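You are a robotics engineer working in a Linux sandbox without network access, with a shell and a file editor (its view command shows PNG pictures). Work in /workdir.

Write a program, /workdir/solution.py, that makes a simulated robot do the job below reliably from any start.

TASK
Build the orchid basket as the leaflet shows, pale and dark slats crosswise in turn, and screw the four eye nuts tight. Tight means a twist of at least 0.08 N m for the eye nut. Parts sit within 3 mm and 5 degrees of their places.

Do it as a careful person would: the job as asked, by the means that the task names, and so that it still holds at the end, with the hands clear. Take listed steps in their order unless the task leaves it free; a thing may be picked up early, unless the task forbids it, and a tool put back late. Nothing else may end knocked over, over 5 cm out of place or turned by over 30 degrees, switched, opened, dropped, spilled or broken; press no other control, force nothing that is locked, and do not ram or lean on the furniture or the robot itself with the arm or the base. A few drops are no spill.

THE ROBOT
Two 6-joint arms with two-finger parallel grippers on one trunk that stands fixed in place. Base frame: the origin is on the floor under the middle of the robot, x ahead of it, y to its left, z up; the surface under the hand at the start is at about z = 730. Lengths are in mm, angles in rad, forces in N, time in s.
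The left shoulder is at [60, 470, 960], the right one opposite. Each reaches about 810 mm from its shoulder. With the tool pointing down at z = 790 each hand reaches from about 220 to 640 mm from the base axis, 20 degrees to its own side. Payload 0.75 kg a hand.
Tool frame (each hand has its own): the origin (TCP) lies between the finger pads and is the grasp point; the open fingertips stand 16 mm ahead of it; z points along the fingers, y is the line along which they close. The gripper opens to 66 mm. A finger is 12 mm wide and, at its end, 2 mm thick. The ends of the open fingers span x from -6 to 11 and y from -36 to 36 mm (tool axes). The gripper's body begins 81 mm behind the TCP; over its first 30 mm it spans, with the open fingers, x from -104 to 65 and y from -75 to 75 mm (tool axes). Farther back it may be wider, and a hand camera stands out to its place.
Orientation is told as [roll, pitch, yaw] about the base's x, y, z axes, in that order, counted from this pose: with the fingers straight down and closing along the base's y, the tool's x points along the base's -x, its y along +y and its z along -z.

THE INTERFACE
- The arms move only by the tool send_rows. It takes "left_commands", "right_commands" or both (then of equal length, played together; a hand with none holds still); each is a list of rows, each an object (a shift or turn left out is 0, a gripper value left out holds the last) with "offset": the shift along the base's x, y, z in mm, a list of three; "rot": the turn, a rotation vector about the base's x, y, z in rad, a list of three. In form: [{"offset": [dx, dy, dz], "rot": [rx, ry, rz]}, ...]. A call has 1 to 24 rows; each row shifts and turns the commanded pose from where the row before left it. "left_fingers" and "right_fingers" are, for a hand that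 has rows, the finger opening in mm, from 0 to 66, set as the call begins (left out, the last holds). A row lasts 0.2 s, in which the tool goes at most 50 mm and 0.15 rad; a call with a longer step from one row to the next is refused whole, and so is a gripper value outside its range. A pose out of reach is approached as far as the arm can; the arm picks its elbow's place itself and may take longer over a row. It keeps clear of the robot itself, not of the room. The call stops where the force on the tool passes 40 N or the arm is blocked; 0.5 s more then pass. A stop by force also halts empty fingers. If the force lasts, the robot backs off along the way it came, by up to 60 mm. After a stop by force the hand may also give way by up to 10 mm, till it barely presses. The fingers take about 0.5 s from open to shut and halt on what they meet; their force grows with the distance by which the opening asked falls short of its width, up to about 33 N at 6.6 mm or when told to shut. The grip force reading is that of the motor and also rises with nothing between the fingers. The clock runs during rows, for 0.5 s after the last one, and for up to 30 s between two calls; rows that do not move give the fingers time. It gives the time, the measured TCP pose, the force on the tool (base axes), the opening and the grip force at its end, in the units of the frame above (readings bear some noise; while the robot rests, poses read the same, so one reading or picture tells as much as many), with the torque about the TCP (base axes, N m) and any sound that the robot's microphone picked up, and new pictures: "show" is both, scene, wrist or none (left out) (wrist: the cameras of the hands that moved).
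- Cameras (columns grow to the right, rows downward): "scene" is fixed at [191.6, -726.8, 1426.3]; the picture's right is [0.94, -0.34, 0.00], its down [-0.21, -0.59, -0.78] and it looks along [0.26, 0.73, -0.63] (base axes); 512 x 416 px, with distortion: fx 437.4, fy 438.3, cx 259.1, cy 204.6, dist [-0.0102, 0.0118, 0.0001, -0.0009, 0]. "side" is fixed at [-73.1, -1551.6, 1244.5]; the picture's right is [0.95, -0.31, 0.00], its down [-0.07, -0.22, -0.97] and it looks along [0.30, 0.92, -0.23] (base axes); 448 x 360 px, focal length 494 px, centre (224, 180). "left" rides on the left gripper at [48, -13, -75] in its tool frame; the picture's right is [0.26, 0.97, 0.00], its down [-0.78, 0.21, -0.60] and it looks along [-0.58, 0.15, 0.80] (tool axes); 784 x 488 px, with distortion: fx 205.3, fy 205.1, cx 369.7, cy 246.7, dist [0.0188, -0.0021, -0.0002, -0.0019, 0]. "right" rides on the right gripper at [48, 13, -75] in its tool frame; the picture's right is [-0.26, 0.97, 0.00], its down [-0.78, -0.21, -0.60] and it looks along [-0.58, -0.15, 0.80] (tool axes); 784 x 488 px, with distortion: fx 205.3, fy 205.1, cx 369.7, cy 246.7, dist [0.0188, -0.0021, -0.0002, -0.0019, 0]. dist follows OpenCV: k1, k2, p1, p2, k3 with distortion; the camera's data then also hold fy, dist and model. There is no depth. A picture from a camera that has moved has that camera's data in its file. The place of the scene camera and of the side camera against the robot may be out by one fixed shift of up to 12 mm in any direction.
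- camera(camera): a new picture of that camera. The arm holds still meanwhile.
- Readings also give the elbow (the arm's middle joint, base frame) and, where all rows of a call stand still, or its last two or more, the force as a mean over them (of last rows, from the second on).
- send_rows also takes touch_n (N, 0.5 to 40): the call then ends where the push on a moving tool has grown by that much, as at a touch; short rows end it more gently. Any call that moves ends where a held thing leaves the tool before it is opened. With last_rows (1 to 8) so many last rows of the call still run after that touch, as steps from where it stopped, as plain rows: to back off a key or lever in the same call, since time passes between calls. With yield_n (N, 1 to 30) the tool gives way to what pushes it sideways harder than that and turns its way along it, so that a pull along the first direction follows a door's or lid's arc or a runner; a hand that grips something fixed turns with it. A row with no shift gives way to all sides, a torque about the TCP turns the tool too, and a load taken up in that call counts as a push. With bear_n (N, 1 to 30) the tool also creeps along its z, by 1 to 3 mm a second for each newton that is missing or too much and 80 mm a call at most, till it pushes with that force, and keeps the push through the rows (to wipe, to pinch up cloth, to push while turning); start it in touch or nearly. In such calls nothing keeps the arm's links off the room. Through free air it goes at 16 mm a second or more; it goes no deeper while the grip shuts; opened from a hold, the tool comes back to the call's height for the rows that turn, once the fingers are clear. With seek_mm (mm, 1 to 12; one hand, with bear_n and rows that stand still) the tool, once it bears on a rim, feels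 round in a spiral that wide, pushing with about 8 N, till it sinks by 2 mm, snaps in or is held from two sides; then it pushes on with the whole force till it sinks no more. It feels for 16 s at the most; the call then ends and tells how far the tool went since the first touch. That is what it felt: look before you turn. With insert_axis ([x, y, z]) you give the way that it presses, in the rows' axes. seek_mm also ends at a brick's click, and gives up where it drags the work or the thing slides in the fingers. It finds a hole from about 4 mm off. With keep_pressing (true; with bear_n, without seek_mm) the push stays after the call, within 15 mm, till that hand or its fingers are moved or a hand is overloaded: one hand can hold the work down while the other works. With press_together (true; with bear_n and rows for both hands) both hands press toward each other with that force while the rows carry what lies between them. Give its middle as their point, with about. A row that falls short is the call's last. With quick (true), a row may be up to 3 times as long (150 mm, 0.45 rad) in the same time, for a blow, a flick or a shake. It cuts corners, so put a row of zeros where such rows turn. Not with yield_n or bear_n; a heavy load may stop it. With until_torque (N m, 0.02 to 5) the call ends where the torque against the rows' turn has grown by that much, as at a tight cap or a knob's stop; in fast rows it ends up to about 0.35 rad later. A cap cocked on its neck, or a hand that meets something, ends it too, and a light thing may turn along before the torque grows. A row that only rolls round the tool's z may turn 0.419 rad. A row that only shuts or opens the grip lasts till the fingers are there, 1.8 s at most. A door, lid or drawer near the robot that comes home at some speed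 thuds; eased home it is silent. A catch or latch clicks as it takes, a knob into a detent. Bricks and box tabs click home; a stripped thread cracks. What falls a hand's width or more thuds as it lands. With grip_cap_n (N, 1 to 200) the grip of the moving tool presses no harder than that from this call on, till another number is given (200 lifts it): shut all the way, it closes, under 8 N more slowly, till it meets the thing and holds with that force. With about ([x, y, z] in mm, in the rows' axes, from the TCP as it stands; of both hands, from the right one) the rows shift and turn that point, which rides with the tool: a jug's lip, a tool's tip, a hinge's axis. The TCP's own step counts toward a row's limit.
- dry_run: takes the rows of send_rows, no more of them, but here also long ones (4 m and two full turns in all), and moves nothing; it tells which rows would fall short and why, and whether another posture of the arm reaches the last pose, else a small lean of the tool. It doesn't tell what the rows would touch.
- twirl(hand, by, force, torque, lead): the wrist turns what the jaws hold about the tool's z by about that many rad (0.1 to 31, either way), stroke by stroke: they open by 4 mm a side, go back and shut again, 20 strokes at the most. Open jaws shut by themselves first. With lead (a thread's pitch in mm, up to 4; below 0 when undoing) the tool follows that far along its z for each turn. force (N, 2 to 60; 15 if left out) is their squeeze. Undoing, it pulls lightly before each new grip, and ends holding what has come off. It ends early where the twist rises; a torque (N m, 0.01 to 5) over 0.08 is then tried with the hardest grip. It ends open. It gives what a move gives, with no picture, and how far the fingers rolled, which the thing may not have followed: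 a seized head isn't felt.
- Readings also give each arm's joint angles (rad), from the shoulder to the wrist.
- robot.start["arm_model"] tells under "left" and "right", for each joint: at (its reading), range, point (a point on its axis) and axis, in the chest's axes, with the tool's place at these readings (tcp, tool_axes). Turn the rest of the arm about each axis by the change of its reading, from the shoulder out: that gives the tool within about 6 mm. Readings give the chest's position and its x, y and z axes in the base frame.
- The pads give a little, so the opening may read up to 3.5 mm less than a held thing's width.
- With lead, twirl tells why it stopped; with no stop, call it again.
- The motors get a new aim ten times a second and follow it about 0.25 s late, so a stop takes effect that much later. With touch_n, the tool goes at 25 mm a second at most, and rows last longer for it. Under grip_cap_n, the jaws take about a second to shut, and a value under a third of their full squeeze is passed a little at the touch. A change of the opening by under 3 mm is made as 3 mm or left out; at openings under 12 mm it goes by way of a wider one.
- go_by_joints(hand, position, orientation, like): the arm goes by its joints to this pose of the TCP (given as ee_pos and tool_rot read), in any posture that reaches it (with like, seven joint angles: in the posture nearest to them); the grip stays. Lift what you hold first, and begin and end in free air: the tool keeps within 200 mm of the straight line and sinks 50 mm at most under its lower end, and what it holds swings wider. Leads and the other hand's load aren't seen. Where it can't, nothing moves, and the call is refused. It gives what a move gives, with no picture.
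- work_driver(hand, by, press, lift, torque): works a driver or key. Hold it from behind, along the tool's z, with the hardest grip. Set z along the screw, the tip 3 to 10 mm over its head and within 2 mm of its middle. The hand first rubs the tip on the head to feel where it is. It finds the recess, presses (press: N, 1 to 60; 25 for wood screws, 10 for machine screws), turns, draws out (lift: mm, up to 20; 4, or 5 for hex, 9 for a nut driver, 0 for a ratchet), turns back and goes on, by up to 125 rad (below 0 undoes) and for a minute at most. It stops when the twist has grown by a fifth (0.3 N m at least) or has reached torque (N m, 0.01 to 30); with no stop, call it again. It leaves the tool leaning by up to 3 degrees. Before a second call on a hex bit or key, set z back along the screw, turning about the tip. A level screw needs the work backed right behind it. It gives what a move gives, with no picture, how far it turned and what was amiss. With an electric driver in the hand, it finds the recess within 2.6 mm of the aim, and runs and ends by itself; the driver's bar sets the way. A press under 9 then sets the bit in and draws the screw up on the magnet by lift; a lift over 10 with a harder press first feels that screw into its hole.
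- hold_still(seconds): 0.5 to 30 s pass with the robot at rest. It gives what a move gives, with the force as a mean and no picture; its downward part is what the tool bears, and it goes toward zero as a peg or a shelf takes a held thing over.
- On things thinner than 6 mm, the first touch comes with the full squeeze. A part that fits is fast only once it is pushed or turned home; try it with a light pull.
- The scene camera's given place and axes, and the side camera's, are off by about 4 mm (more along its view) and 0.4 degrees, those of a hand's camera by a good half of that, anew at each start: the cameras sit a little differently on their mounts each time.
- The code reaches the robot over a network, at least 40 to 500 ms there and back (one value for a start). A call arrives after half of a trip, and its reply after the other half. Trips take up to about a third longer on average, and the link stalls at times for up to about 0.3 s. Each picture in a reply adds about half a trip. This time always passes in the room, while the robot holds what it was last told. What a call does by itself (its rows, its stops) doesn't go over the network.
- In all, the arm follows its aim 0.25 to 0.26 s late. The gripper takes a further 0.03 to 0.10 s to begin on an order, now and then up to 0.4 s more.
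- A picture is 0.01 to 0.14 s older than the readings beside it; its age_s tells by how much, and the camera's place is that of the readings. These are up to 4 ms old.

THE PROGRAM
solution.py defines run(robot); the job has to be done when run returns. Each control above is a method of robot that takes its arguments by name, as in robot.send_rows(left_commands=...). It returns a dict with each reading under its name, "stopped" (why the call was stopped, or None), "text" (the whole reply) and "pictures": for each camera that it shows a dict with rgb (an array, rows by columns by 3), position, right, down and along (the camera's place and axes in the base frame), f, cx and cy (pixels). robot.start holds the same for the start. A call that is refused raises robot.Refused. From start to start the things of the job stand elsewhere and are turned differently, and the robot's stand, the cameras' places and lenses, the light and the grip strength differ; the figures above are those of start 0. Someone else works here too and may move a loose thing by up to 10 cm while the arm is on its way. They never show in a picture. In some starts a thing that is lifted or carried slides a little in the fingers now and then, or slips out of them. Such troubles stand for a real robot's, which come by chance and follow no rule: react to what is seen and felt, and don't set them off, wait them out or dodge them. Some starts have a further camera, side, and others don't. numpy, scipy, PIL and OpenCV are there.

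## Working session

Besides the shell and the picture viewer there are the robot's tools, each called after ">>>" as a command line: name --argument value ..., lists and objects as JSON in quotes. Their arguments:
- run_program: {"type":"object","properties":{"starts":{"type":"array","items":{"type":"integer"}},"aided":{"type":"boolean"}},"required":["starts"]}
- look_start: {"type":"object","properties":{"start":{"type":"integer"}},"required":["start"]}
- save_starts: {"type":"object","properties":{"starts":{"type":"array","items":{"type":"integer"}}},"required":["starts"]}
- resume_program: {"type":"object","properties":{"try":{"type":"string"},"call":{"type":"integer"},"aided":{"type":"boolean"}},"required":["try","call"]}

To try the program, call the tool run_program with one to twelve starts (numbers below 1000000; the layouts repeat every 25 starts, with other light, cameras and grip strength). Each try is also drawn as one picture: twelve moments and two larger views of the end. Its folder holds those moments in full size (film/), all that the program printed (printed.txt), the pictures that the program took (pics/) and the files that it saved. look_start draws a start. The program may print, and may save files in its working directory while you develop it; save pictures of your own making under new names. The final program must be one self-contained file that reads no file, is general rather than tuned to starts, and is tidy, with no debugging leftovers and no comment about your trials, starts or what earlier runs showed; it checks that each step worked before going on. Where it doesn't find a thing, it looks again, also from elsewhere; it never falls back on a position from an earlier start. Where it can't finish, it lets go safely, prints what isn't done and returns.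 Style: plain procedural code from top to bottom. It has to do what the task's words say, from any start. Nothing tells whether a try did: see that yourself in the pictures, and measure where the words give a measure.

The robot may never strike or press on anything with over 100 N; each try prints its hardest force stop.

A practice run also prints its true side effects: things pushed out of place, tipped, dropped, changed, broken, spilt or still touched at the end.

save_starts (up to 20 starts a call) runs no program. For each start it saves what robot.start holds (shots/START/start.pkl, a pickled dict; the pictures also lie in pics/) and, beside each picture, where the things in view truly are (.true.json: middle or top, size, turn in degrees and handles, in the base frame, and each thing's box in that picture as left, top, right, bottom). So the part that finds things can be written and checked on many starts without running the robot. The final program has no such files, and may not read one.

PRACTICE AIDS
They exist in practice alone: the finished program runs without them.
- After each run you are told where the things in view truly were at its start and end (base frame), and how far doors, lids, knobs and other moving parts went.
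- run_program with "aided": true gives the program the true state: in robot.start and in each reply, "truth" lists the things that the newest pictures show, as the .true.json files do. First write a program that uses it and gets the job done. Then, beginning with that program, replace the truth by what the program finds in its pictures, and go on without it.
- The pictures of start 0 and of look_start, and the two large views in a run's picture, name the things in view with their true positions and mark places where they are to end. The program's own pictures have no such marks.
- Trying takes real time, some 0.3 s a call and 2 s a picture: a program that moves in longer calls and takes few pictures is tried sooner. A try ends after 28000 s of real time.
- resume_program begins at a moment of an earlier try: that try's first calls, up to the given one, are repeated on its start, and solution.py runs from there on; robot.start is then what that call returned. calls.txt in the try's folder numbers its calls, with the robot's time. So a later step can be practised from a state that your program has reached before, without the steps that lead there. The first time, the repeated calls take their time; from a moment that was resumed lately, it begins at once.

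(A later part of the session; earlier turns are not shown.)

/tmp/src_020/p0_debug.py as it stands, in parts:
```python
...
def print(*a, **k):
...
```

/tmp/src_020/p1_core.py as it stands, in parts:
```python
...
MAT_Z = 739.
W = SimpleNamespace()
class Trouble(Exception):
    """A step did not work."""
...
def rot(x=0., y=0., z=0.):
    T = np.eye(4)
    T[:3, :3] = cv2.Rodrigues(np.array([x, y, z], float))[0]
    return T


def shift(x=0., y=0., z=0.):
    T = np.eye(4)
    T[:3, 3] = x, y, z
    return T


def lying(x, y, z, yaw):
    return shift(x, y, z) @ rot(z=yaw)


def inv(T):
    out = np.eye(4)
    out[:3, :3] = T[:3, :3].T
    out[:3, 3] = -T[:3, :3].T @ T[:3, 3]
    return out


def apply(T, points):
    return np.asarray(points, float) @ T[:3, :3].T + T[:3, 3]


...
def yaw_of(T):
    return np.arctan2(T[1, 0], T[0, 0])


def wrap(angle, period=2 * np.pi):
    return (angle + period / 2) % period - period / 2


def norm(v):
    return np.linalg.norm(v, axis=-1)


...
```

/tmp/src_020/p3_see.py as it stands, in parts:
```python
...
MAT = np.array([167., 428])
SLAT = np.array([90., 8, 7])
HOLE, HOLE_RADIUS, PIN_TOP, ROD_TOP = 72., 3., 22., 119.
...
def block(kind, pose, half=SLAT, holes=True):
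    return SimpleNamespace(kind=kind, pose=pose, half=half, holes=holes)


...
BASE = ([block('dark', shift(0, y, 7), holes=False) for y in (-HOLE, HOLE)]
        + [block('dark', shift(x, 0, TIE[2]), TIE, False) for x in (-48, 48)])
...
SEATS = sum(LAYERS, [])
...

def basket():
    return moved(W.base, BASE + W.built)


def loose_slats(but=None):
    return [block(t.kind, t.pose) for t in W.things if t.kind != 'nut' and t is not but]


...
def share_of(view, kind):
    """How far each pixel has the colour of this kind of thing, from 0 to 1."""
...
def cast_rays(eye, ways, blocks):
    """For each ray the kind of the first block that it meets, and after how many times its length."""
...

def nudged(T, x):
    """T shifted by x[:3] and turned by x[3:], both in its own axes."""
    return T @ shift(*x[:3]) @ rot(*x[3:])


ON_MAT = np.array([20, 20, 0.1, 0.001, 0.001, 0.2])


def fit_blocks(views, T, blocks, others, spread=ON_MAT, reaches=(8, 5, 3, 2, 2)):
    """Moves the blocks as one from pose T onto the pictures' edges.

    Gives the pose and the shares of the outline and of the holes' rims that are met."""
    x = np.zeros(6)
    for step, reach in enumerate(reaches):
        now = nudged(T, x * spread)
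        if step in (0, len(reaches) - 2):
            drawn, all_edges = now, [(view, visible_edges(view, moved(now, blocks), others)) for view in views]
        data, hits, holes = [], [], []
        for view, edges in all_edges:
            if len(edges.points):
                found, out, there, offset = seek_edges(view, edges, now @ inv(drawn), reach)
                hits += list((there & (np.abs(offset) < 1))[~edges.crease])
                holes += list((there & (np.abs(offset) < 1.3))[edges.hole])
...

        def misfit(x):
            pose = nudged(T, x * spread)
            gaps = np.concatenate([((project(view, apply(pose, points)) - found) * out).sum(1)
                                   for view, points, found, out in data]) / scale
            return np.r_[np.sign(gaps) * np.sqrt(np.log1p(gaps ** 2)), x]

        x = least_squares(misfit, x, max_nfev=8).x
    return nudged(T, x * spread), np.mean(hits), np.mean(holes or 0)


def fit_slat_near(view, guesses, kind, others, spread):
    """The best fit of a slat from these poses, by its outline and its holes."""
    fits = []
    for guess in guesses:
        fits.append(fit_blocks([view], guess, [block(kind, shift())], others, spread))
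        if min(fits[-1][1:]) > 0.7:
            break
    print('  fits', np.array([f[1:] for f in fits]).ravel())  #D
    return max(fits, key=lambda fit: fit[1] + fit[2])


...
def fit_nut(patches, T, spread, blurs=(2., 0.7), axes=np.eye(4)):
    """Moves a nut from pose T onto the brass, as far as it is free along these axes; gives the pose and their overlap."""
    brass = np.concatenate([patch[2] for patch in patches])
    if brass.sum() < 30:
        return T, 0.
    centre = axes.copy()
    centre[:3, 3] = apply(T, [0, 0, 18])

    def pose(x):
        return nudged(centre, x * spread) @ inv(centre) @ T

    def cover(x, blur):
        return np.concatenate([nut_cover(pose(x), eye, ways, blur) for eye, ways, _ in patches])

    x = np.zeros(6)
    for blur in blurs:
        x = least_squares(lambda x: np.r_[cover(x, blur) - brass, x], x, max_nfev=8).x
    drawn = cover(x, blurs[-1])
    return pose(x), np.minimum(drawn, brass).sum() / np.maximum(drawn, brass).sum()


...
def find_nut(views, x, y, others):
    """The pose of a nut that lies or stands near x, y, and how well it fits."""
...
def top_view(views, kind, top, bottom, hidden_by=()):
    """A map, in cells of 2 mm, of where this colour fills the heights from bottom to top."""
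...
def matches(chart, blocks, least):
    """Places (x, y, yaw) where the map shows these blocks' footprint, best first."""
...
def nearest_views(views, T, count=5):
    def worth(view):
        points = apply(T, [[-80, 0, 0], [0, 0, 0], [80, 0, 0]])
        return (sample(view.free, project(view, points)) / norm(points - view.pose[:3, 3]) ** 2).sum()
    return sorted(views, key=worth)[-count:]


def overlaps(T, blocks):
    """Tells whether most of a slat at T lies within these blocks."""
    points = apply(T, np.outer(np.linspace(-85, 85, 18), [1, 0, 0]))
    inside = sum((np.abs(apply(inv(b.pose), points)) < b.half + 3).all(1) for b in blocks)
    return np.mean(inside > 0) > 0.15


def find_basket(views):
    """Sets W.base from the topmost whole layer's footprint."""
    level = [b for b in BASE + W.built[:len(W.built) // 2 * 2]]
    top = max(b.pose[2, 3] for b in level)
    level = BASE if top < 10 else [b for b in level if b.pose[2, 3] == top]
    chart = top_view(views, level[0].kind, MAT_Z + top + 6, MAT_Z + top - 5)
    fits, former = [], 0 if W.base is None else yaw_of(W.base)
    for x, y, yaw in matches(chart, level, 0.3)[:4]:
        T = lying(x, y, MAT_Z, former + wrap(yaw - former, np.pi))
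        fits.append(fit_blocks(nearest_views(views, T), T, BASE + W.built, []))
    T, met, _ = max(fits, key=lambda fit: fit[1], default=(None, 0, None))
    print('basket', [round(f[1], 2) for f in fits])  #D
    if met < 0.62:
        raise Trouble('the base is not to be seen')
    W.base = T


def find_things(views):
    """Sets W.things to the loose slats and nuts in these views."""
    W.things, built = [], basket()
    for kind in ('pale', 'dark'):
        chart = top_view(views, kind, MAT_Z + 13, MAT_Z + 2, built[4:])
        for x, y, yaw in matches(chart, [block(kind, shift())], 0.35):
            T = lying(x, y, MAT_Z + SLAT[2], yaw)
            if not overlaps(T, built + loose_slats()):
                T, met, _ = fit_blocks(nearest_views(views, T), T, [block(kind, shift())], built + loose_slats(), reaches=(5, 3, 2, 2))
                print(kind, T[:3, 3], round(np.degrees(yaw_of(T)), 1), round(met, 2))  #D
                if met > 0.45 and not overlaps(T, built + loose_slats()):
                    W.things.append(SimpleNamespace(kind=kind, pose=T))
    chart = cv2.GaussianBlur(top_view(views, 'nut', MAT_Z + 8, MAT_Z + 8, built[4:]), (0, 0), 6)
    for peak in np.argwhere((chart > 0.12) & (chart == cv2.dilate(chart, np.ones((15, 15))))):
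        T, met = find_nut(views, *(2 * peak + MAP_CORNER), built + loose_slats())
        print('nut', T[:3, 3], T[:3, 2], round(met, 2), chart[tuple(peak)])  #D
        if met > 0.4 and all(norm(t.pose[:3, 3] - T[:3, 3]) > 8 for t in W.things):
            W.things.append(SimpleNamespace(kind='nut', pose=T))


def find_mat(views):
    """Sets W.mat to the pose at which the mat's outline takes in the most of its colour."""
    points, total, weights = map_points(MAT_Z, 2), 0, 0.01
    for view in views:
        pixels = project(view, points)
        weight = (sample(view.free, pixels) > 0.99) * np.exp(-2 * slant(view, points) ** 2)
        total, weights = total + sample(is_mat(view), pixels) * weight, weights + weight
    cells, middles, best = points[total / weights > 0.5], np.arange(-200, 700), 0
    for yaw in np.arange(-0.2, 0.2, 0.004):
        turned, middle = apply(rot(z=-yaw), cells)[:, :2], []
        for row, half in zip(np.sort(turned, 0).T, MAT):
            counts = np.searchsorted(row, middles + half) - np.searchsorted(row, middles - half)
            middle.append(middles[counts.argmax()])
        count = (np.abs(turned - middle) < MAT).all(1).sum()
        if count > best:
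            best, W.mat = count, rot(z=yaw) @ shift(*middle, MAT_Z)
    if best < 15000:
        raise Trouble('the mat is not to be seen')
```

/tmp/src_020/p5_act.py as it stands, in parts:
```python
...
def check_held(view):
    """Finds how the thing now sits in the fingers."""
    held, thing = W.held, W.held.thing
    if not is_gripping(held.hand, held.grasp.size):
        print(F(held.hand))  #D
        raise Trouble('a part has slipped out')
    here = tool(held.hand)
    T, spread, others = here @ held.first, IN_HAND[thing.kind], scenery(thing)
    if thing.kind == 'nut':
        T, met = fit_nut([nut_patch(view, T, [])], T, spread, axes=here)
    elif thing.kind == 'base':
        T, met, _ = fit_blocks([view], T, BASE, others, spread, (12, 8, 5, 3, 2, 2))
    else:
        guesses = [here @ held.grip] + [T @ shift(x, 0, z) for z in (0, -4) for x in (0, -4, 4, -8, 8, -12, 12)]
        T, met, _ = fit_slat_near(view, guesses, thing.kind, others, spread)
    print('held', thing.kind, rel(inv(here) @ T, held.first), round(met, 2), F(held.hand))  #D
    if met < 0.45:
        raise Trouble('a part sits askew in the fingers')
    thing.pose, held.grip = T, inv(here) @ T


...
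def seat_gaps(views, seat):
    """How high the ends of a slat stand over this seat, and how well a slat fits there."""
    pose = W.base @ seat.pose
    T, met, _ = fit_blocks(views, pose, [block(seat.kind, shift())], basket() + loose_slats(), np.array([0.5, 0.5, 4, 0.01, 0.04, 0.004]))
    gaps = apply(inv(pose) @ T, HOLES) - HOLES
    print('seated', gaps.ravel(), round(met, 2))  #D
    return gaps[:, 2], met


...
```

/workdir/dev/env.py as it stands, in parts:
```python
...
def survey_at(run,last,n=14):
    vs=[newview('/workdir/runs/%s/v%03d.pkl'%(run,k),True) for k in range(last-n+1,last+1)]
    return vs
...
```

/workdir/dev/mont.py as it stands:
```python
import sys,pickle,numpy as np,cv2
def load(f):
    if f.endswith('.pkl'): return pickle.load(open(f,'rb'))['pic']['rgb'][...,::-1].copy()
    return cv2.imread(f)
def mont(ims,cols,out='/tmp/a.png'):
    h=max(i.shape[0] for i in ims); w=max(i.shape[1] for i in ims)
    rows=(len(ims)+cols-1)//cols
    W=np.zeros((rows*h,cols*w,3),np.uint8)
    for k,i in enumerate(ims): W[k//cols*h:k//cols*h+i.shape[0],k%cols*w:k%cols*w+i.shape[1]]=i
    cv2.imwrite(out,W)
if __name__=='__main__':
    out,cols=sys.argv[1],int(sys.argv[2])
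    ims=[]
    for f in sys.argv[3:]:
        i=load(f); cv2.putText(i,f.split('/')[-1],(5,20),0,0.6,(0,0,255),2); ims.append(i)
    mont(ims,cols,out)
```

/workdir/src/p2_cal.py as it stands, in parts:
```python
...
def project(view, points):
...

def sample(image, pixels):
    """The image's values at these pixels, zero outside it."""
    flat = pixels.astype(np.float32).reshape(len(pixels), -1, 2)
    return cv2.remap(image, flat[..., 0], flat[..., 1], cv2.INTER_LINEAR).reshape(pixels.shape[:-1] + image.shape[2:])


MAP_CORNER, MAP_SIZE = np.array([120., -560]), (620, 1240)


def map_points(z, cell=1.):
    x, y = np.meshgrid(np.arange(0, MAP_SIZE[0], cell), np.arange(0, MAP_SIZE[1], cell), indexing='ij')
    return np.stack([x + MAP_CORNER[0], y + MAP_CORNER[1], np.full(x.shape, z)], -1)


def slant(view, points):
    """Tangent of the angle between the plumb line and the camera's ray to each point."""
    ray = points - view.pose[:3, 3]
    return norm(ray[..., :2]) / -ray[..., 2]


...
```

View /tmp/a.png

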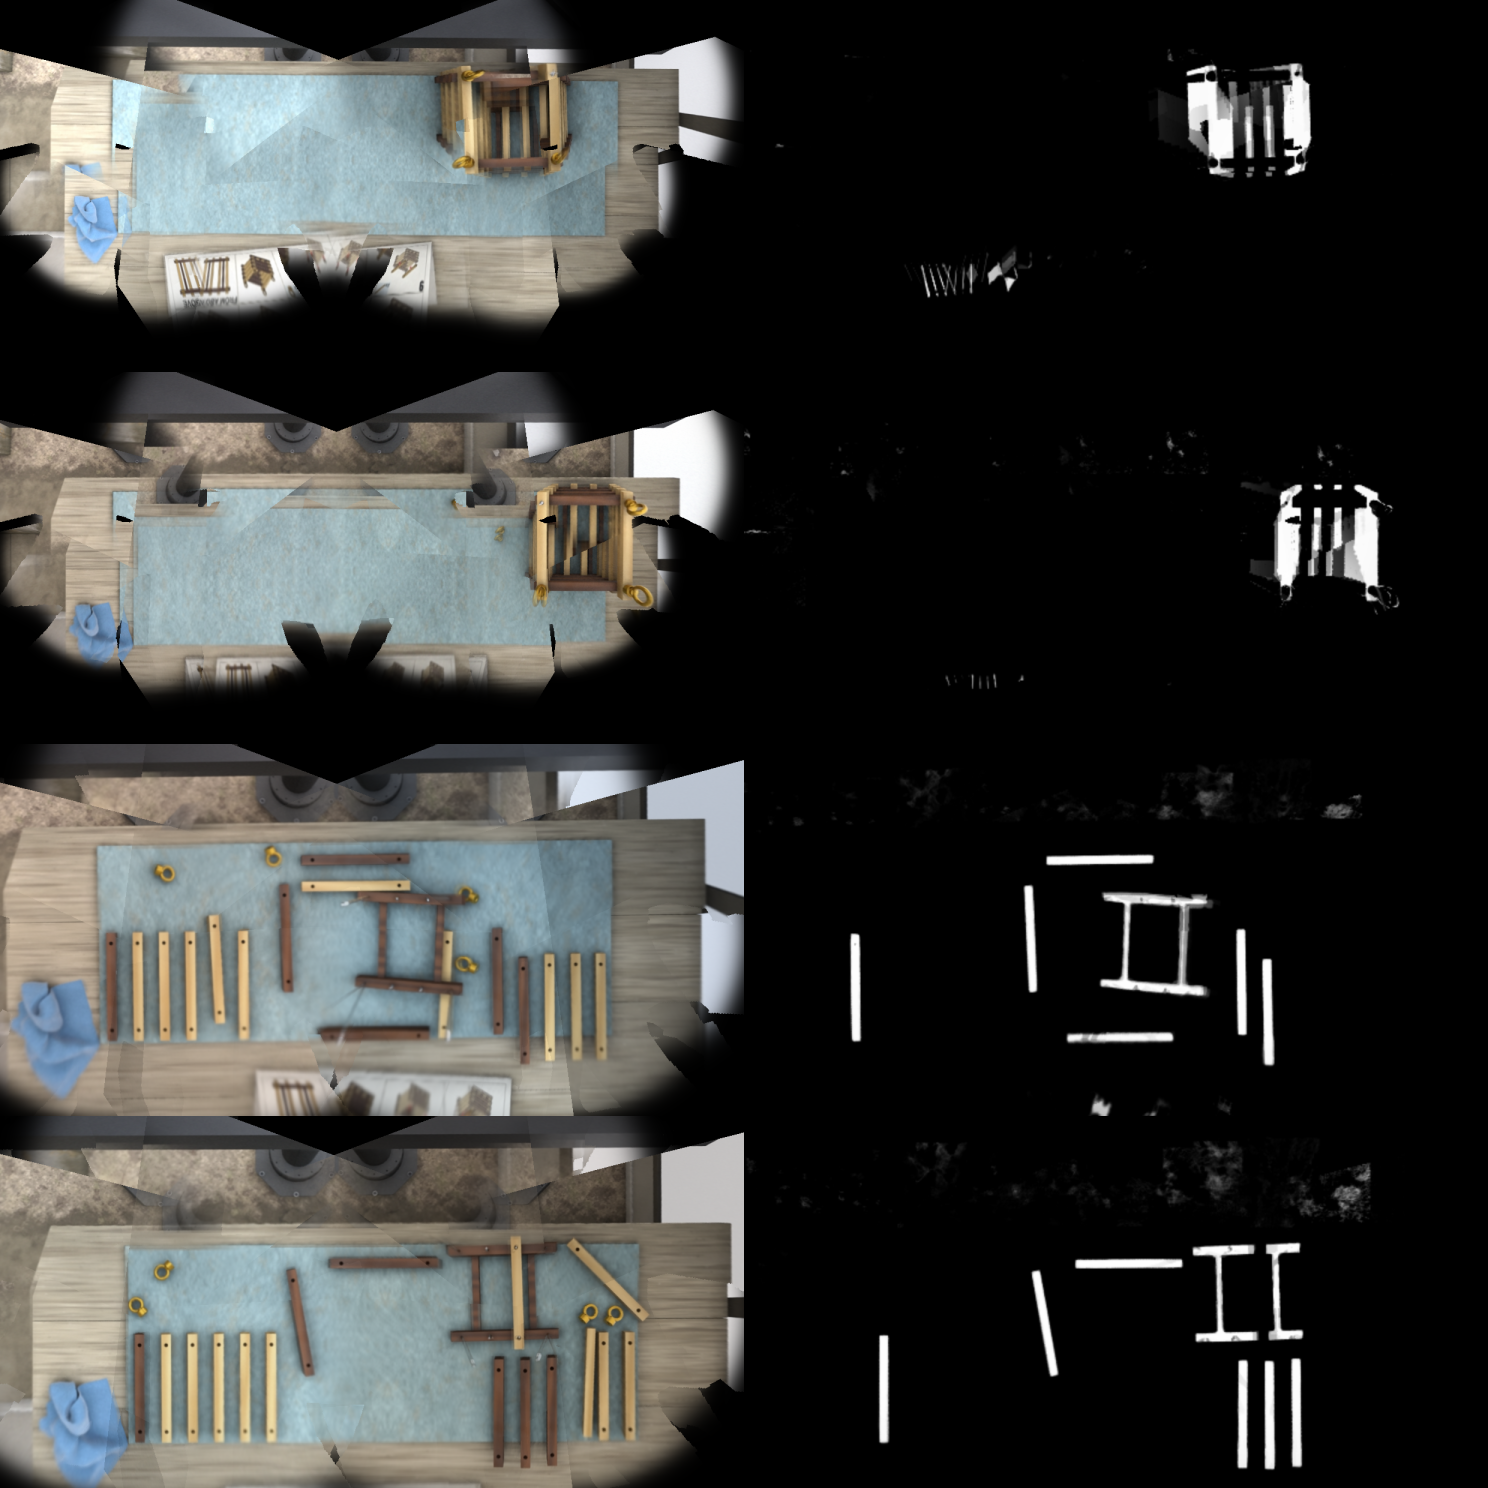

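```bash
cd /workdir && python3 - <<'E'
p='src/p3_see.py'; s=open(p).read()
def rep(a,b,n=1):
    global s
    assert s.count(a)>=1,a
    s=s.replace(a,b)
rep('''def nudged(T, x):
    """T shifted by x[:3] and turned by x[3:], both in its own axes."""
    return T @ shift(*x[:3]) @ rot(*x[3:])


ON_MAT = np.array([20, 20, 0.1, 0.001, 0.001, 0.2])


def fit_blocks(views, T, blocks, others, spread=ON_MAT, reaches=(8, 5, 3, 2, 2)):
    """Moves the blocks as one from pose T onto the pictures' edges.
''','''def nudged(T, x, axes, centre=(0, 0, 0)):
    """T shifted by x[:3] and turned about this point of it by x[3:], both along these axes."""
    frame = axes.copy()
    frame[:3, 3] = apply(T, centre)
    return frame @ shift(*x[:3]) @ rot(*x[3:]) @ inv(frame) @ T


ON_MAT = np.array([20, 20, 0.1, 0.001, 0.001, 0.2])
ANYHOW = np.array([20, 20, 15, 0.2, 0.2, 0.2])
NEAR, FAR = (8, 5, 3, 2, 2), (16, 12, 8, 5, 3, 2, 2)


def fit_blocks(views, T, blocks, others, spread=ON_MAT, reaches=NEAR, axes=np.eye(4)):
    """Moves the blocks as one from pose T onto the pictures' edges, as far as they are free along these axes.
''')
rep("now = nudged(T, x * spread)","now = nudged(T, x * spread, axes)")
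rep("pose = nudged(T, x * spread)","pose = nudged(T, x * spread, axes)")
rep("return nudged(T, x * spread), np.mean","return nudged(T, x * spread, axes), np.mean")
rep('''def fit_slat_near(view, guesses, kind, others, spread):''','''def fit_slat_near(view, guesses, kind, others, spread, axes=np.eye(4)):''')
rep("fits.append(fit_blocks([view], guess, [block(kind, shift())], others, spread))","fits.append(fit_blocks([view], guess, [block(kind, shift())], others, spread, NEAR, axes))")
rep('''    centre = axes.copy()
    centre[:3, 3] = apply(T, [0, 0, 18])

    def pose(x):
        return nudged(centre, x * spread) @ inv(centre) @ T
''','''
    def pose(x):
        return nudged(T, x * spread, axes, (0, 0, 18))
''')
rep('''def basket():''','''def on_side(slat_pose):
    return abs(slat_pose[2, 1]) > abs(slat_pose[2, 2])


def resting(thing):
    """The pose in which the thing would rest on the bare mat where it is."""
    T = thing.pose
    if thing.kind == 'nut':
        return T
    quarters = round(np.arctan2(T[2, 1], T[2, 2]) / (np.pi / 2))
    height = 0 if thing.kind == 'base' else SLAT[2 - quarters % 2]
    return lying(T[0, 3], T[1, 3], MAT_Z + height, yaw_of(T)) @ rot(x=quarters * np.pi / 2)


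def is_propped(thing):
    """Tells whether a thing lies on others."""
    ends = [[x, y, 0] for x in (-SLAT[0], SLAT[0]) for y in ((-HOLE, HOLE) if thing.kind == 'base' else (0,))]
    return (apply(thing.pose, ends) - apply(resting(thing), ends))[:, 2].max() > 5


def basket():''')
open(p,'w').write(s)
p='src/p5_act.py'; s=open(p).read()
rep("np.array([0.5, 0.5, 4, 0.01, 0.04, 0.004]))","\n                           np.array([0.5, 0.5, 4, 0.01, 0.04, 0.004]), NEAR, pose)")
rep("T, met, _ = fit_slat_near(view, guesses, thing.kind, others, spread)","T, met, _ = fit_slat_near(view, guesses, thing.kind, others, spread, here)")
rep("others, spread, (12, 8, 5, 3, 2, 2))","others, spread, FAR[1:])")
open(p,'w').write(s)
E
cat > /tmp/t2.py <<'E'
exec(open('/workdir/dev/env.py').read())
for run,last in (('020_start41',62),('020_start47',60),('020_start45',51),('020_start51',14)):
    vs=survey_at(run,last); print(run)
    if '45' in run:
        chart=top_view(vs,'dark',MAT_Z+13,MAT_Z+2); fits=[]
        for x,y,yaw in matches(chart,BASE,0.2)[:3]:
            T=lying(x,y,MAT_Z,yaw); t0=time.time()
            for dz in (0,10):
                f=fit_blocks(nearest_views(vs,T),shift(z=dz)@T,BASE,[],ANYHOW,FAR); print('base',f[0][:3,3],f[0][:3,2],f[1],time.time()-t0); fits.append(f)
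        W.base=max(fits,key=lambda f:f[1])[0]
    else:
        W.things=[]; find_basket(vs)
    W.things=[]; built=basket()
    for kind in ('pale','dark'):
        chart=top_view(vs,kind,MAT_Z+13,MAT_Z+2,built[4:])
        for x,y,yaw in matches(chart,[block(kind,shift())],0.35):
            T=lying(x,y,MAT_Z+7,yaw)
            if overlaps(T,built+loose_slats()): continue
            nv=nearest_views(vs,T); out=[]; t0=time.time()
            for G,sp,re in ((T,ON_MAT,NEAR[1:]),(shift(z=1)@T@rot(x=np.pi/2),ON_MAT,NEAR[1:]),(shift(z=7)@T,ANYHOW,NEAR),(shift(z=7)@T@rot(x=np.pi/2),ANYHOW,NEAR)):
                out.append(fit_blocks(nv,G,[block(kind,shift())],built+loose_slats(),sp,re))
            print(kind,out[0][0][:2,3].round(),' | '.join('%.2f %.2f'%f[1:] for f in out),'dz %.1f'%(out[2][0][2,3]-746),out[2][0][2,:3],'%.1fs'%(time.time()-t0))
            if out[0][1]>0.45: W.things.append(SimpleNamespace(kind=kind,pose=out[0][0]))
E
python3 /tmp/t2.py
```

```text
020_start41
basket [np.float64(0.95), np.float64(0.38), np.float64(0.46), np.float64(0.53)]
pale [515. 452.] 0.87 0.92 | 0.75 0.36 | 0.88 0.91 | 0.68 0.41 dz 0.3 [-0.    0.05  1.  ] 0.3s
pale [514. 495.] 0.80 0.92 | 0.73 0.38 | 0.86 0.92 | 0.67 0.47 dz 0.2 [-0.01  0.06  1.  ] 0.3s
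pale [302. 397.] 0.95 1.00 | 0.62 0.30 | 0.95 1.00 | 0.62 0.34 dz -0.5 [0.01 0.01 1.  ] 0.3s
pale [302.  -4.] 0.56 0.00 | 0.74 0.43 | 0.39 0.01 | 0.74 0.40 dz 1.1 [-0.03 -0.27  0.96] 0.4s
pale [514. 539.] 0.76 0.80 | 0.62 0.26 | 0.58 0.70 | 0.81 0.56 dz 1.1 [-0.    0.82  0.57] 0.3s
pale [ 518. -102.] 0.79 0.89 | 0.59 0.27 | 0.79 0.89 | 0.70 0.37 dz -0.1 [-0.   -0.04  1.  ] 0.4s
pale [ 518. -145.] 0.87 0.93 | 0.68 0.31 | 0.86 0.92 | 0.68 0.31 dz 0.7 [ 0.   -0.07  1.  ] 0.4s
pale [ 345. -246.] 0.82 0.93 | 0.52 0.38 | 0.88 0.94 | 0.69 0.43 dz -0.4 [0.   0.01 1.  ] 0.5s
pale [ 518. -188.] 0.60 0.88 | 0.50 0.36 | 0.73 0.95 | 0.58 0.37 dz 2.8 [ 0.01 -0.    1.  ] 0.4s
pale [ 519. -233.] 0.65 0.88 | 0.41 0.24 | 0.70 0.87 | 0.53 0.35 dz 2.4 [ 0.   -0.07  1.  ] 0.5s
dark [515. 364.] 0.89 0.85 | 0.61 0.37 | 0.90 0.86 | 0.59 0.37 dz 0.2 [-0.    0.03  1.  ] 0.4s
dark [515. 319.] 0.83 0.84 | 0.54 0.44 | 0.85 0.84 | 0.55 0.35 dz 0.1 [-0.   -0.02  1.  ] 0.4s
dark [515. 407.] 0.92 0.83 | 0.73 0.33 | 0.93 0.83 | 0.60 0.34 dz 0.5 [-0.   -0.01  1.  ] 0.4s
dark [302. 456.] 0.82 0.81 | 0.45 0.15 | 0.82 0.83 | 0.54 0.15 dz -1.0 [ 0.   -0.04  1.  ] 0.3s
dark [518. -14.] 0.96 0.87 | 0.76 0.31 | 0.96 0.87 | 0.76 0.31 dz -0.3 [-0.    0.01  1.  ] 0.4s
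dark [ 519. -277.] 0.59 0.80 | 0.51 0.30 | 0.71 0.84 | 0.50 0.28 dz 2.2 [-0.  0.  1.] 0.5s
020_start47
basket [np.float64(0.96), np.float64(0.42), np.float64(0.42), np.float64(0.32)]
pale [ 573. -284.] 0.75 0.96 | 0.66 0.34 | 0.88 0.99 | 0.61 0.29 dz 0.8 [0.   0.03 1.  ] 0.4s
pale [ 573. -196.] 0.79 0.94 | 0.61 0.32 | 0.81 0.94 | 0.53 0.36 dz 1.1 [ 0. -0.  1.] 0.4s
pale [ 573. -152.] 0.82 0.98 | 0.62 0.34 | 0.87 0.98 | 0.61 0.31 dz 0.6 [ 0.   -0.02  1.  ] 0.4s
pale [ 573. -240.] 0.77 0.95 | 0.57 0.29 | 0.78 0.96 | 0.57 0.31 dz 0.9 [ 0.   -0.01  1.  ] 0.4s
pale [ 573. -108.] 0.92 1.00 | 0.71 0.35 | 0.92 1.00 | 0.73 0.35 dz 0.7 [0.   0.01 1.  ] 0.4s
pale [570. 490.] 0.84 1.00 | 0.68 0.30 | 0.76 0.88 | 0.63 0.36 dz -1.5 [-0.    0.31  0.95] 0.3s
pale [393. 453.] 0.94 1.00 | 0.70 0.33 | 0.71 1.00 | 0.61 0.33 dz -0.5 [0.   0.47 0.88] 0.3s
pale [565. 423.] 0.43 0.00 | 0.70 0.44 | 0.66 0.00 | 0.77 0.40 dz 2.1 [-0.    0.08  1.  ] 0.4s
pale [570. 446.] 0.70 1.00 | 0.56 0.38 | 0.70 1.00 | 0.62 0.38 dz 0.3 [-0.    0.04  1.  ] 0.4s
dark [ 574. -328.] 0.94 0.95 | 0.57 0.35 | 0.95 0.95 | 0.52 0.33 dz -0.2 [0.   0.01 1.  ] 0.4s
dark [612. 360.] 0.96 0.97 | 0.57 0.25 | 0.97 0.97 | 0.58 0.24 dz 0.5 [-0.    0.01  1.  ] 0.4s
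dark [615. 270.] 0.99 1.00 | 0.60 0.35 | 0.99 1.00 | 0.72 0.33 dz 0.4 [-0.    0.01  1.  ] 0.4s
dark [616. 315.] 0.93 0.99 | 0.58 0.31 | 0.94 0.99 | 0.64 0.17 dz 0.4 [-0.   -0.02  1.  ] 0.4s
dark [365.  80.] 0.95 0.98 | 0.65 0.48 | 0.96 0.98 | 0.65 0.47 dz -0.4 [-0.    0.01  1.  ] 0.4s
dark [464. -59.] 0.94 0.85 | 0.76 0.37 | 0.95 0.85 | 0.78 0.37 dz -0.1 [ 0.   -0.01  1.  ] 0.4s
020_start45
base [448.62 124.09 747.15] [ 0.01 -0.09  1.  ] 0.8409090909090909 0.17659425735473633
base [448.62 124.09 747.15] [ 0.01 -0.09  1.  ] 0.8388429752066116 0.35309457778930664
base [448.43 124.11 747.12] [-0.   -0.09  1.  ] 0.8256467941507312 0.1879279613494873
base [448.42 124.11 747.12] [-0.   -0.09  1.  ] 0.8256467941507312 0.3752610683441162
base [448.62 124.09 747.15] [ 0.01 -0.09  1.  ] 0.8398760330578512 0.17497515678405762
base [448.62 124.09 747.15] [ 0.01 -0.09  1.  ] 0.8398760330578512 0.36197471618652344
pale [ 523. -286.] 0.88 0.98 | 0.56 0.27 | 0.90 0.97 | 0.60 0.15 dz 1.0 [0.   0.01 1.  ] 0.4s
pale [ 523. -242.] 0.81 1.00 | 0.60 0.31 | 0.83 1.00 | 0.68 0.31 dz 0.8 [ 0.   -0.02  1.  ] 0.4s
pale [ 524. -330.] 0.87 0.97 | 0.56 0.24 | 0.93 0.97 | 0.68 0.31 dz 1.4 [0.   0.02 1.  ] 0.4s
pale [ 495. -199.] 0.89 0.98 | 0.68 0.36 | 0.66 0.84 | 0.64 0.31 dz 2.9 [0.   0.38 0.93] 0.4s
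pale [ 522. -154.] 0.85 0.99 | 0.58 0.27 | 0.88 0.99 | 0.58 0.26 dz 0.3 [ 0.01 -0.04  1.  ] 0.3s
pale [560. 355.] 0.73 0.87 | 0.49 0.31 | 0.81 1.00 | 0.67 0.27 dz -2.7 [-0.01  0.09  1.  ] 0.4s
pale [356.  33.] 0.82 1.00 | 0.44 0.47 | 0.85 1.00 | 0.74 0.31 dz 1.2 [-0.01 -0.2   0.98] 0.4s
pale [559. 442.] 0.80 0.97 | 0.62 0.40 | 0.93 0.99 | 0.43 0.12 dz -2.4 [-0.01  0.1   0.99] 0.3s
pale [559. 400.] 0.84 0.91 | 0.53 0.32 | 0.91 1.00 | 0.50 0.16 dz -2.2 [-0.01  0.03  1.  ] 0.3s
pale [522. 183.] 0.70 0.82 | 0.52 0.13 | 0.89 0.94 | 0.54 0.16 dz -2.6 [0.01 0.02 1.  ] 0.4s
dark [516. 268.] 0.78 0.83 | 0.47 0.26 | 0.92 0.89 | 0.66 0.40 dz -2.4 [-0.01  0.04  1.  ] 0.4s
dark [312.  32.] 0.99 0.96 | 0.59 0.37 | 0.99 0.96 | 0.52 0.43 dz 0.2 [-0.  0.  1.] 0.4s
dark [566. 311.] 0.65 0.77 | 0.45 0.19 | 0.86 0.96 | 0.62 0.12 dz -2.4 [-0.01  0.01  1.  ] 0.4s
dark [ 524. -375.] 0.92 0.87 | 0.59 0.36 | 0.92 0.90 | 0.58 0.29 dz 0.3 [0. 0. 1.] 0.4s
dark [444. -83.] 0.88 0.70 | 0.74 0.43 | 0.88 0.71 | 0.79 0.41 dz 0.2 [-0.   -0.02  1.  ] 0.4s
dark [607.  65.] 0.82 0.65 | 0.52 0.14 | 0.85 0.70 | 0.63 0.09 dz -0.9 [-0.02 -0.04  1.  ] 0.4s
dark [446. 171.] 0.44 0.00 | 0.42 0.00 | 0.44 0.00 | 0.62 0.06 dz 1.3 [ 0.12 -0.45  0.89] 0.4s
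dark [484. 169.] 0.37 0.08 | 0.37 0.00 | 0.28 0.00 | 0.57 0.04 dz 3.4 [ 0.03 -0.45  0.89] 0.4s
dark [420. 172.] 0.27 0.00 | 0.23 0.00 | 0.22 0.00 | 0.34 0.00 dz 1.1 [-0.04 -0.41  0.91] 0.4s
020_start51
basket [np.float64(0.25)]Traceback (most recent call last):
  File "/tmp/t2.py", line 12, in <module>
    W.things=[]; find_basket(vs)
                 ~~~~~~~~~~~^^^^
  File "/workdir/src/p3_see.py", line 358, in find_basket
    raise Trouble('the base is not to be seen')
Trouble: the base is not to be seen
```

```bash
cd /workdir && python3 - <<'E'
p='src/p3_see.py'; s=open(p).read()
old=s[s.index("def find_basket(views):"):s.index("def find_mat(views):")]
new='''def find_basket(views):
    """Sets W.base from the topmost whole layer's footprint, or from where the basket was."""
    level = BASE + W.built[:len(W.built) // 2 * 2]
    top = max(b.pose[2, 3] for b in level)
    level = BASE if top < 10 else [b for b in level if b.pose[2, 3] == top]
    chart = top_view(views, level[0].kind, MAT_Z + top + 6, MAT_Z + top - 5)
    former = 0 if W.base is None else yaw_of(W.base)
    guesses = [lying(x, y, MAT_Z, former + wrap(yaw - former, np.pi)) for x, y, yaw in matches(chart, level, 0.1)[:6]]
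    if W.base is not None:
        guesses.append(resting(base_thing()))
    for spread in (ON_MAT, ANYHOW):
        fits = [fit_blocks(nearest_views(views, T), T, BASE + W.built, [], spread, reaches) for T in guesses for reaches in (NEAR, FAR)]
        T, met, _ = max(fits, key=lambda fit: fit[1], default=(None, 0, None))
        print('basket', np.array([f[1] for f in fits]))  #D
        if W.built or met > 0.8:
            break
    if met < 0.7 - 0.01 * len(W.built):
        raise Trouble('the base is not to be seen')
    W.base = T
    if not is_propped(base_thing()):
        W.base = resting(base_thing())


def find_slat(views, kind, T):
    """A slat that lies about so, flat or on its side, on the mat or on other things, with a score for its fit."""
    views, others, found = nearest_views(views, T), basket() + loose_slats(), []
    slat, axes = [block(kind, shift())], rot(z=yaw_of(T))
    for guess, spread, reaches in ((lying(*T[:2, 3], MAT_Z + SLAT[2], yaw_of(T)), ON_MAT, NEAR[1:]), (T, ASLANT, FAR[1:])):
        pose, met, holes = fit_blocks(views, guess, slat, others, spread, reaches, axes)
        if holes < 0.25:
            (pose, met, _), holes = fit_blocks(views, shift(z=1) @ pose @ rot(x=np.pi / 2), slat, others, spread, NEAR[1:], axes), 0.45
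        found.append(SimpleNamespace(kind=kind, pose=pose, score=met + holes - 0.15 * len(found)))
        if met + holes > 1.6:
            break
    slat = max(found, key=lambda thing: thing.score)
    print(kind, slat.pose[:3, 3], round(yaw_of(slat.pose), 2), slat.pose[2, :3], np.array([t.score for t in found]))  #D
    if not is_propped(slat):
        slat.pose = resting(slat)
    return slat


def stray_slat(views, kind):
    """A rough pose for a slat of this kind, from the colour that no known part accounts for."""
    known = [block(b.kind, b.pose, b.half + 2) for b in basket() + loose_slats()]
    points = np.stack([map_points(MAT_Z + z, 5) for z in range(8, 135, 6)], 2)
    colours = [sample(share_of(view, kind) * view.free, project(view, points)) > 0.5 for view in views]
    chosen = (sum(colours) > 1) & (np.abs(apply(inv(W.mat), points))[..., :2] < MAT + 30).all(-1)
    points, votes = points[chosen], 0
    for view, coloured in zip(views, colours):
        eye, seen = view.pose[:3, 3], sample(view.free, project(view, points)[None] if False else project(view, points)) > 0.99
        kinds, depth = cast_rays(eye, points - eye, known)
        votes = votes + (seen & (depth > 1) & (slant(view, points) < 1.5)) * np.where(coloured[chosen], kinds != kind, -2)
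    points = points[votes > 1]
    if len(points) < 20:
        return None
    pairs = points[np.random.default_rng(0).integers(len(points), size=(400, 2))]
    near = [norm(np.cross(points - a, b - a)) < 10 * norm(b - a) for a, b in pairs if 40 < norm(b - a) < 190]
    points = points[max(near, key=np.sum, default=slice(None))]
    way = np.linalg.svd(points - points.mean(0), full_matrices=False)[2][0]
    middle = points.mean(0) + way * np.percentile((points - points.mean(0)) @ way, [2, 98]).mean()
    return lying(*middle, np.arctan2(way[1], way[0])) @ rot(y=-np.arcsin(way[2]))


def find_things(views):
    """Sets W.things to the loose slats and nuts in these views."""
    W.things, built = [], basket()

    def admit(slat):
        rivals = [t for t in W.things if overlaps(slat.pose, [block(t.kind, t.pose)])]
        if slat.score > max([1] + [t.score for t in rivals]) and not overlaps(slat.pose, built):
            W.things = [t for t in W.things if not any(t is rival for rival in rivals)] + [slat]

    for kind in ('pale', 'dark'):
        chart = top_view(views, kind, MAT_Z + 13, MAT_Z + 2, built[4:])
        for x, y, yaw in matches(chart, [block(kind, shift())], 0.35):
            if not overlaps(lying(x, y, MAT_Z + SLAT[2], yaw), built + loose_slats()):
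                admit(find_slat(views, kind, lying(x, y, MAT_Z + 2 * SLAT[2], yaw)))
    for kind in ('pale', 'dark'):
        wanted = sum(seat.kind == kind for seat in SEATS[len(W.built):])
        for _ in range(wanted - sum(t.kind == kind and t.score > 1.1 for t in W.things)):
            T = stray_slat(views, kind)
            print('stray', T if T is None else np.r_[T[:3, 3], T[:3, 0]])  #D
            if T is not None:
                admit(find_slat(views, kind, T))
        surplus = sorted((t for t in W.things if t.kind == kind), key=lambda t: -t.score)[wanted:]
        W.things = [t for t in W.things if not any(t is other for other in surplus)]
    chart = cv2.GaussianBlur(top_view(views, 'nut', MAT_Z + 8, MAT_Z + 8, built[4:]), (0, 0), 6)
    for peak in np.argwhere((chart > 0.12) & (chart == cv2.dilate(chart, np.ones((15, 15))))):
        T, met = find_nut(views, *(2 * peak + MAP_CORNER), built + loose_slats())
        print('nut', T[:3, 3], T[:3, 2], round(met, 2), chart[tuple(peak)])  #D
        if met > 0.4 and all(norm(t.pose[:3, 3] - T[:3, 3]) > 8 for t in W.things):
            W.things.append(SimpleNamespace(kind='nut', pose=T))


'''.replace("project(view, points)[None] if False else ","")
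s=s.replace(old,new)
s=s.replace("ANYHOW = np.array([20, 20, 15, 0.2, 0.2, 0.2])\n","ASLANT = np.array([20, 20, 15, 0.03, 0.2, 0.2])\nANYHOW = np.array([20, 20, 15, 0.2, 0.2, 0.2])\n")
s=s.replace('''def basket():''','''def base_thing():
    return SimpleNamespace(kind='base', pose=W.base)


def basket():''')
open(p,'w').write(s)
p='src/p2_cal.py'; s=open(p).read()
old=s[s.index("def sample(image, pixels):"):s.index("MAP_CORNER, MAP_SIZE")]
new='''def sample(image, pixels):
    """The image's values at these pixels, zero outside it."""
    count = pixels.size // 2
    flat = np.resize(pixels.astype(np.float32), (count // 256 + 1, 256, 2))
    values = cv2.remap(image, flat, None, cv2.INTER_LINEAR).reshape((-1,) + image.shape[2:])
    return values[:count].reshape(pixels.shape[:-1] + image.shape[2:])


'''
s=s.replace(old,new); open(p,'w').write(s)
E
cat > /tmp/t3.py <<'E'
exec(open('/workdir/dev/env.py').read())
for a in sys.argv[1:]:
    run,last=a.split(':'); vs=survey_at(run,int(last)); print('=====',a,len(W.built)); t0=time.time()
    W.things=[]
    try: find_basket(vs)
    except Trouble as e: print(e); continue
    print(W.base[:3,3],W.base[2,:3],is_propped(base_thing()),time.time()-t0)
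    find_things(vs); print([(t.kind[0]+('s' if t.kind!='nut' and on_side(t.pose) else '')+('^' if is_propped(t) else '')) for t in W.things],time.time()-t0)
E
python3 /tmp/t3.py 020_start41:62 020_start45:51 020_start47:60 020_start43:414 020_start40:360 020_start50:376
```

```text
===== 020_start41:62 0
basket [0.95 0.95 0.38 0.95 0.46 0.95 0.53 0.53 0.21 0.21 0.38 0.39 0.95 0.95]
[364.62 207.12 739.  ] [0. 0. 1.] False 3.528916358947754
pale [514.56 451.51 746.08] 0.01 [-0.  0.  1.] [1.79]
pale [514.27 495.32 746.05] 0.01 [-0.  0.  1.] [1.71]
pale [301.78 396.54 745.79] 0.8 [0. 0. 1.] [1.95]
pale [302.6   -3.5  747.02] 3.11 [-0.  1. -0.] [1.2  1.04]
pale [513.9  538.98 745.93] 0.01 [-0.  0.  1.] [1.56 1.45]
pale [ 518.06 -101.61  745.99] 0.0 [-0. -0.  1.] [1.66]
pale [ 518.09 -145.46  746.19] 0.0 [-0. -0.  1.] [1.8]
pale [ 345.06 -245.68  745.83] 1.18 [ 0. -0.  1.] [1.75]
pale [ 517.59 -188.78  748.77] 0.01 [ 0.01 -0.    1.  ] [1.48 1.53]
pale [ 518.57 -233.18  746.84] 0.0 [ 0. -0.  1.] [1.53 1.47]
dark [515.32 363.6  745.99] 0.01 [-0.  0.  1.] [1.74]
dark [515.45 319.49 746.12] 0.01 [-0. -0.  1.] [1.67]
dark [514.86 407.16 746.18] 0.01 [-0. -0.  1.] [1.76]
dark [302.25 456.07 745.9 ] 0.8 [-0. -0.  1.] [1.64]
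dark [517.95 -13.95 745.8 ] 0.0 [-0.  0.  1.] [1.82]
dark [ 518.11 -277.08  748.19] -0.0 [-0.  0.  1.] [1.38 1.39]
nut [307.78 -95.39 748.57] [-0.96 -0.15 -0.24] 0.86 0.3845938
nut [331.1  -34.16 749.12] [-0.83 -0.5  -0.23] 0.87 0.4043546
nut [355.96 358.44 748.45] [ 0.15  0.96 -0.23] 0.63 0.37900427
nut [377.79 405.97 747.87] [ 0.65  0.73 -0.23] 0.7 0.40218356
['p', 'p', 'p', 'ps', 'p', 'p', 'p', 'p', 'p', 'p', 'd', 'd', 'd', 'd', 'd', 'd', 'n', 'n', 'n', 'n'] 16.409393310546875
===== 020_start45:51 0
basket [0.49 0.5  0.43 0.49 0.43 0.5  0.28 0.28 0.37 0.37 0.3  0.3  0.09 0.08]
basket [0.84 0.84 0.43 0.83 0.46 0.84 0.44 0.43 0.38 0.38 0.32 0.33 0.13 0.2 ]
[448.62 124.09 747.15] [-0.09 -0.02  1.  ] True 5.672813653945923
pale [ 523.24 -286.4   746.41] 0.01 [0. 0. 1.] [1.86]
pale [ 522.64 -242.41  746.58] 0.01 [ 0. -0.  1.] [1.81]
pale [ 523.6  -330.27  746.5 ] 0.01 [0. 0. 1.] [1.84]
pale [ 495.15 -198.82  746.36] 0.06 [0. 0. 1.] [1.87]
pale [ 521.63 -154.41  746.12] 0.01 [ 0. -0.  1.] [1.84]
pale [560.18 355.25 745.51] 0.0 [-0. -0.  1.] [1.6]
pale [356.14  32.92 746.18] 1.58 [-0. -0.  1.] [1.82]
pale [559.03 441.71 745.57] 0.01 [0. 0. 1.] [1.77]
pale [558.95 400.25 745.47] 0.01 [-0.  0.  1.] [1.75]
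pale [522.07 182.45 743.36] 3.1 [0.01 0.02 1.  ] [1.52 1.68]
dark [515.85 268.37 745.35] 0.02 [-0.  0.  1.] [1.6]
dark [312.14  32.1  746.05] 1.58 [-0.  0.  1.] [1.95]
dark [566.47 312.22 743.58] 0.02 [-0.01  0.01  1.  ] [1.42 1.65]
dark [ 524.13 -374.73  746.1 ] 0.01 [0. 0. 1.] [1.79]
dark [443.59 -83.27 746.07] 0.05 [-0. -0.  1.] [1.58 1.44]
dark [607.08  64.98 745.99] 1.59 [-0. -0.  1.] [1.47 1.39]
dark [427.54 171.46 746.93] 3.1 [ 0.  1. -0.] [0.91 0.52]
dark [478.92 169.6  746.86] 3.09 [-0.  1.  0.] [0.82 0.6 ]
dark [414.73 172.06 746.93] 3.11 [ 0.  1. -0.] [0.67 0.58]
nut [ 293.47 -112.41  749.99] [ 0.91  0.35 -0.23] 0.86 0.36944014
nut [ 327.91 -300.03  749.26] [ 0.29  0.93 -0.23] 0.9 0.37879935
nut [377.41 231.44 749.05] [-0.4  -0.89 -0.22] 0.84 0.29855815
nut [495.19 232.21 748.75] [-0.31 -0.92 -0.24] 0.87 0.3497286
['p', 'p', 'p', 'p', 'p', 'p', 'p', 'p', 'p', 'p', 'd', 'd', 'd', 'd', 'd', 'd', 'n', 'n', 'n', 'n'] 18.62835955619812
===== 020_start47:60 1
basket [0.96 0.96 0.42 0.96 0.42 0.96 0.32 0.32 0.33 0.33 0.21 0.2  0.96 0.96]
[414.13 278.46 739.  ] [0. 0. 1.] False 3.1268491744995117
pale [ 573.32 -283.73  746.46] 0.0 [0. 0. 1.] [1.71]
pale [ 572.89 -195.81  746.61] 0.0 [0. 0. 1.] [1.74]
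pale [ 572.83 -152.    746.21] 0.0 [ 0. -0.  1.] [1.8]
pale [ 573.08 -239.91  746.54] 0.0 [ 0. -0.  1.] [1.72]
pale [ 572.61 -107.87  746.37] 0.0 [0. 0. 1.] [1.92]
pale [570.06 489.88 746.07] 0.0 [-0.  0.  1.] [1.84]
pale [392.89 452.89 745.96] 0.79 [-0.  0.  1.] [1.94]
pale [563.4  422.02 747.05] 3.11 [0. 1. 0.] [1.16 1.09]
pale [570.24 446.13 746.08] 0.01 [-0.  0.  1.] [1.83]
dark [ 573.64 -327.77  745.94] 0.0 [0. 0. 1.] [1.89]
dark [612.34 359.66 746.23] 0.0 [-0.  0.  1.] [1.93]
dark [614.99 270.38 746.25] -0.0 [-0.  0.  1.] [1.99]
dark [616.23 315.05 746.23] 0.0 [-0. -0.  1.] [1.94]
dark [365.09  80.36 745.88] 1.57 [-0.  0.  1.] [1.93]
dark [464.47 -59.39 745.97] 0.18 [ 0. -0.  1.] [1.8]
nut [ 365.42 -274.97  748.98] [ 0.65 -0.72 -0.23] 0.91 0.36930817
nut [ 449.47 -320.01  749.16] [-0.69 -0.69 -0.24] 0.84 0.36586764
nut [460.2  410.09 749.31] [-0.66  0.71 -0.23] 0.66 0.40984762
nut [464.67 454.12 749.27] [-0.73  0.65 -0.23] 0.67 0.42098913
['p', 'p', 'p', 'p', 'p', 'p', 'p', 'ps', 'p', 'd', 'd', 'd', 'd', 'd', 'd', 'n', 'n', 'n', 'n'] 14.450940608978271
===== 020_start43:414 16
basket [0.72 0.72 0.43 0.49 0.46 0.72 0.16 0.72 0.08 0.11 0.13 0.16 0.72 0.72]
[317.9  291.48 739.  ] [0. 0. 1.] False 5.642204284667969
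nut [120. 148. 747.] [0. 0. 1.] 0.0 0.18163249
nut [321.   432.   749.22] [ 0.97  0.   -0.24] 0.0 0.14729144
[] 11.174131393432617
===== 020_start40:360 16
basket [0.52 0.52 0.44 0.47 0.07 0.06 0.14 0.18 0.12 0.12 0.24 0.28 0.8  0.8 ]
[409.6 414.  739. ] [0. 0. 1.] False 4.823285818099976
nut [376.29 251.6  738.94] [0. 0. 1.] 0.89 0.3070684
nut [388. 558. 747.] [0. 0. 1.] 0.0 0.4903891
nut [556.32 634.36 749.23] [-0.94 -0.23 -0.24] 0.23 0.40974036
['n'] 12.814503908157349
===== 020_start50:376 16
basket [0.37 0.41 0.62 0.62 0.42 0.62 0.4  0.45 0.13 0.14 0.18 0.18 0.1  0.4 ]
[323.18 373.69 739.  ] [0. 0. 1.] False 5.0676751136779785
nut [167.94 259.35 749.43] [-0.61  0.75 -0.25] 0.21 0.15238543
nut [183.   466.   749.22] [ 0.97  0.   -0.24] 0.0 0.1256625
[] 12.408589363098145
```

```bash
cd /workdir && cat > /tmp/t4.py <<'E'
exec(open('/workdir/dev/env.py').read())
for a in sys.argv[1:]:
    run,last=a.split(':'); vs=survey_at(run,int(last)); print('=====',a,len(W.built)); t0=time.time()
    W.things=[]; find_basket(vs); true=W.base
    for n in (14,12):
      level=W.built[n:n+2]; top=level[0].pose[2,3]
      chart=top_view(vs,level[0].kind,MAT_Z+top+6,MAT_Z+top-5)
      for x,y,yaw in matches(chart,level,0.1)[:4]:
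        T=lying(x,y,MAT_Z,yaw); D=inv(true)@T
        f=fit_blocks(nearest_views(vs,T),T,BASE+W.built,[],ON_MAT,FAR)
        print(n,D[:2,3].round(),round(wrap(yaw_of(D),np.pi),2),round(f[1],2))
E
python3 /tmp/t4.py 020_start43:414 020_start40:360 020_start40:302 020_start50:376
```

```text
===== 020_start43:414 16
basket [0.72 0.72 0.43 0.49 0.46 0.72 0.16 0.72 0.08 0.11 0.13 0.16 0.72 0.72]
14 [-1.  0.] 0.0 0.72
14 [ -1. -22.] 0.04 0.49
14 [ 0. 16.] -0.03 0.72
14 [-10.  16.] -0.03 0.72
12 [25. -1.] 0.0 0.14
12 [-17.  -1.] 0.0 0.72
12 [  25. -145.] 0.0 0.06
12 [ -2. 142.] 0.0 0.11
===== 020_start40:360 16
basket [0.52 0.52 0.44 0.47 0.07 0.06 0.14 0.18 0.12 0.12 0.24 0.28 0.8  0.8 ]
14 [  0. -20.] 0.04 0.52
14 [-0. 22.] 0.0 0.47
14 [ 92. -43.] -0.07 0.06
14 [-52. -34.] -0.07 0.18
12 [8. 0.] 0.0 0.8
12 [-16.   0.] 0.0 0.8
12 [ 18. 144.] 0.0 0.09
12 [-18. 144.] 0.0 0.07
===== 020_start40:302 16
basket [0.46 0.76 0.44 0.44 0.11 0.11 0.21 0.21 0.13 0.13 0.14 0.14 0.76 0.76]
14 [ -0. -16.] 0.01 0.76
14 [ 0. 19.] -0.02 0.44
14 [143. -25.] -0.02 0.11
14 [144.  -1.] 0.01 0.21
12 [0. 0.] 0.01 0.76
12 [19.  0.] 0.01 0.14
12 [-18.   0.] 0.01 0.76
12 [ 19. 144.] 0.01 0.1
===== 020_start50:376 16
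basket [0.37 0.41 0.62 0.62 0.42 0.62 0.4  0.45 0.13 0.14 0.18 0.18 0.1  0.4 ]
14 [-1. 21.] 0.01 0.4
14 [-0.  1.] 0.01 0.62
14 [-0. 11.] 0.01 0.62
14 [  0. -21.] 0.01 0.45
12 [18. -0.] 0.01 0.62
12 [-0.  1.] 0.01 0.62
12 [-19.  -0.] 0.01 0.62
12 [ -0. 145.] 0.01 0.09
```

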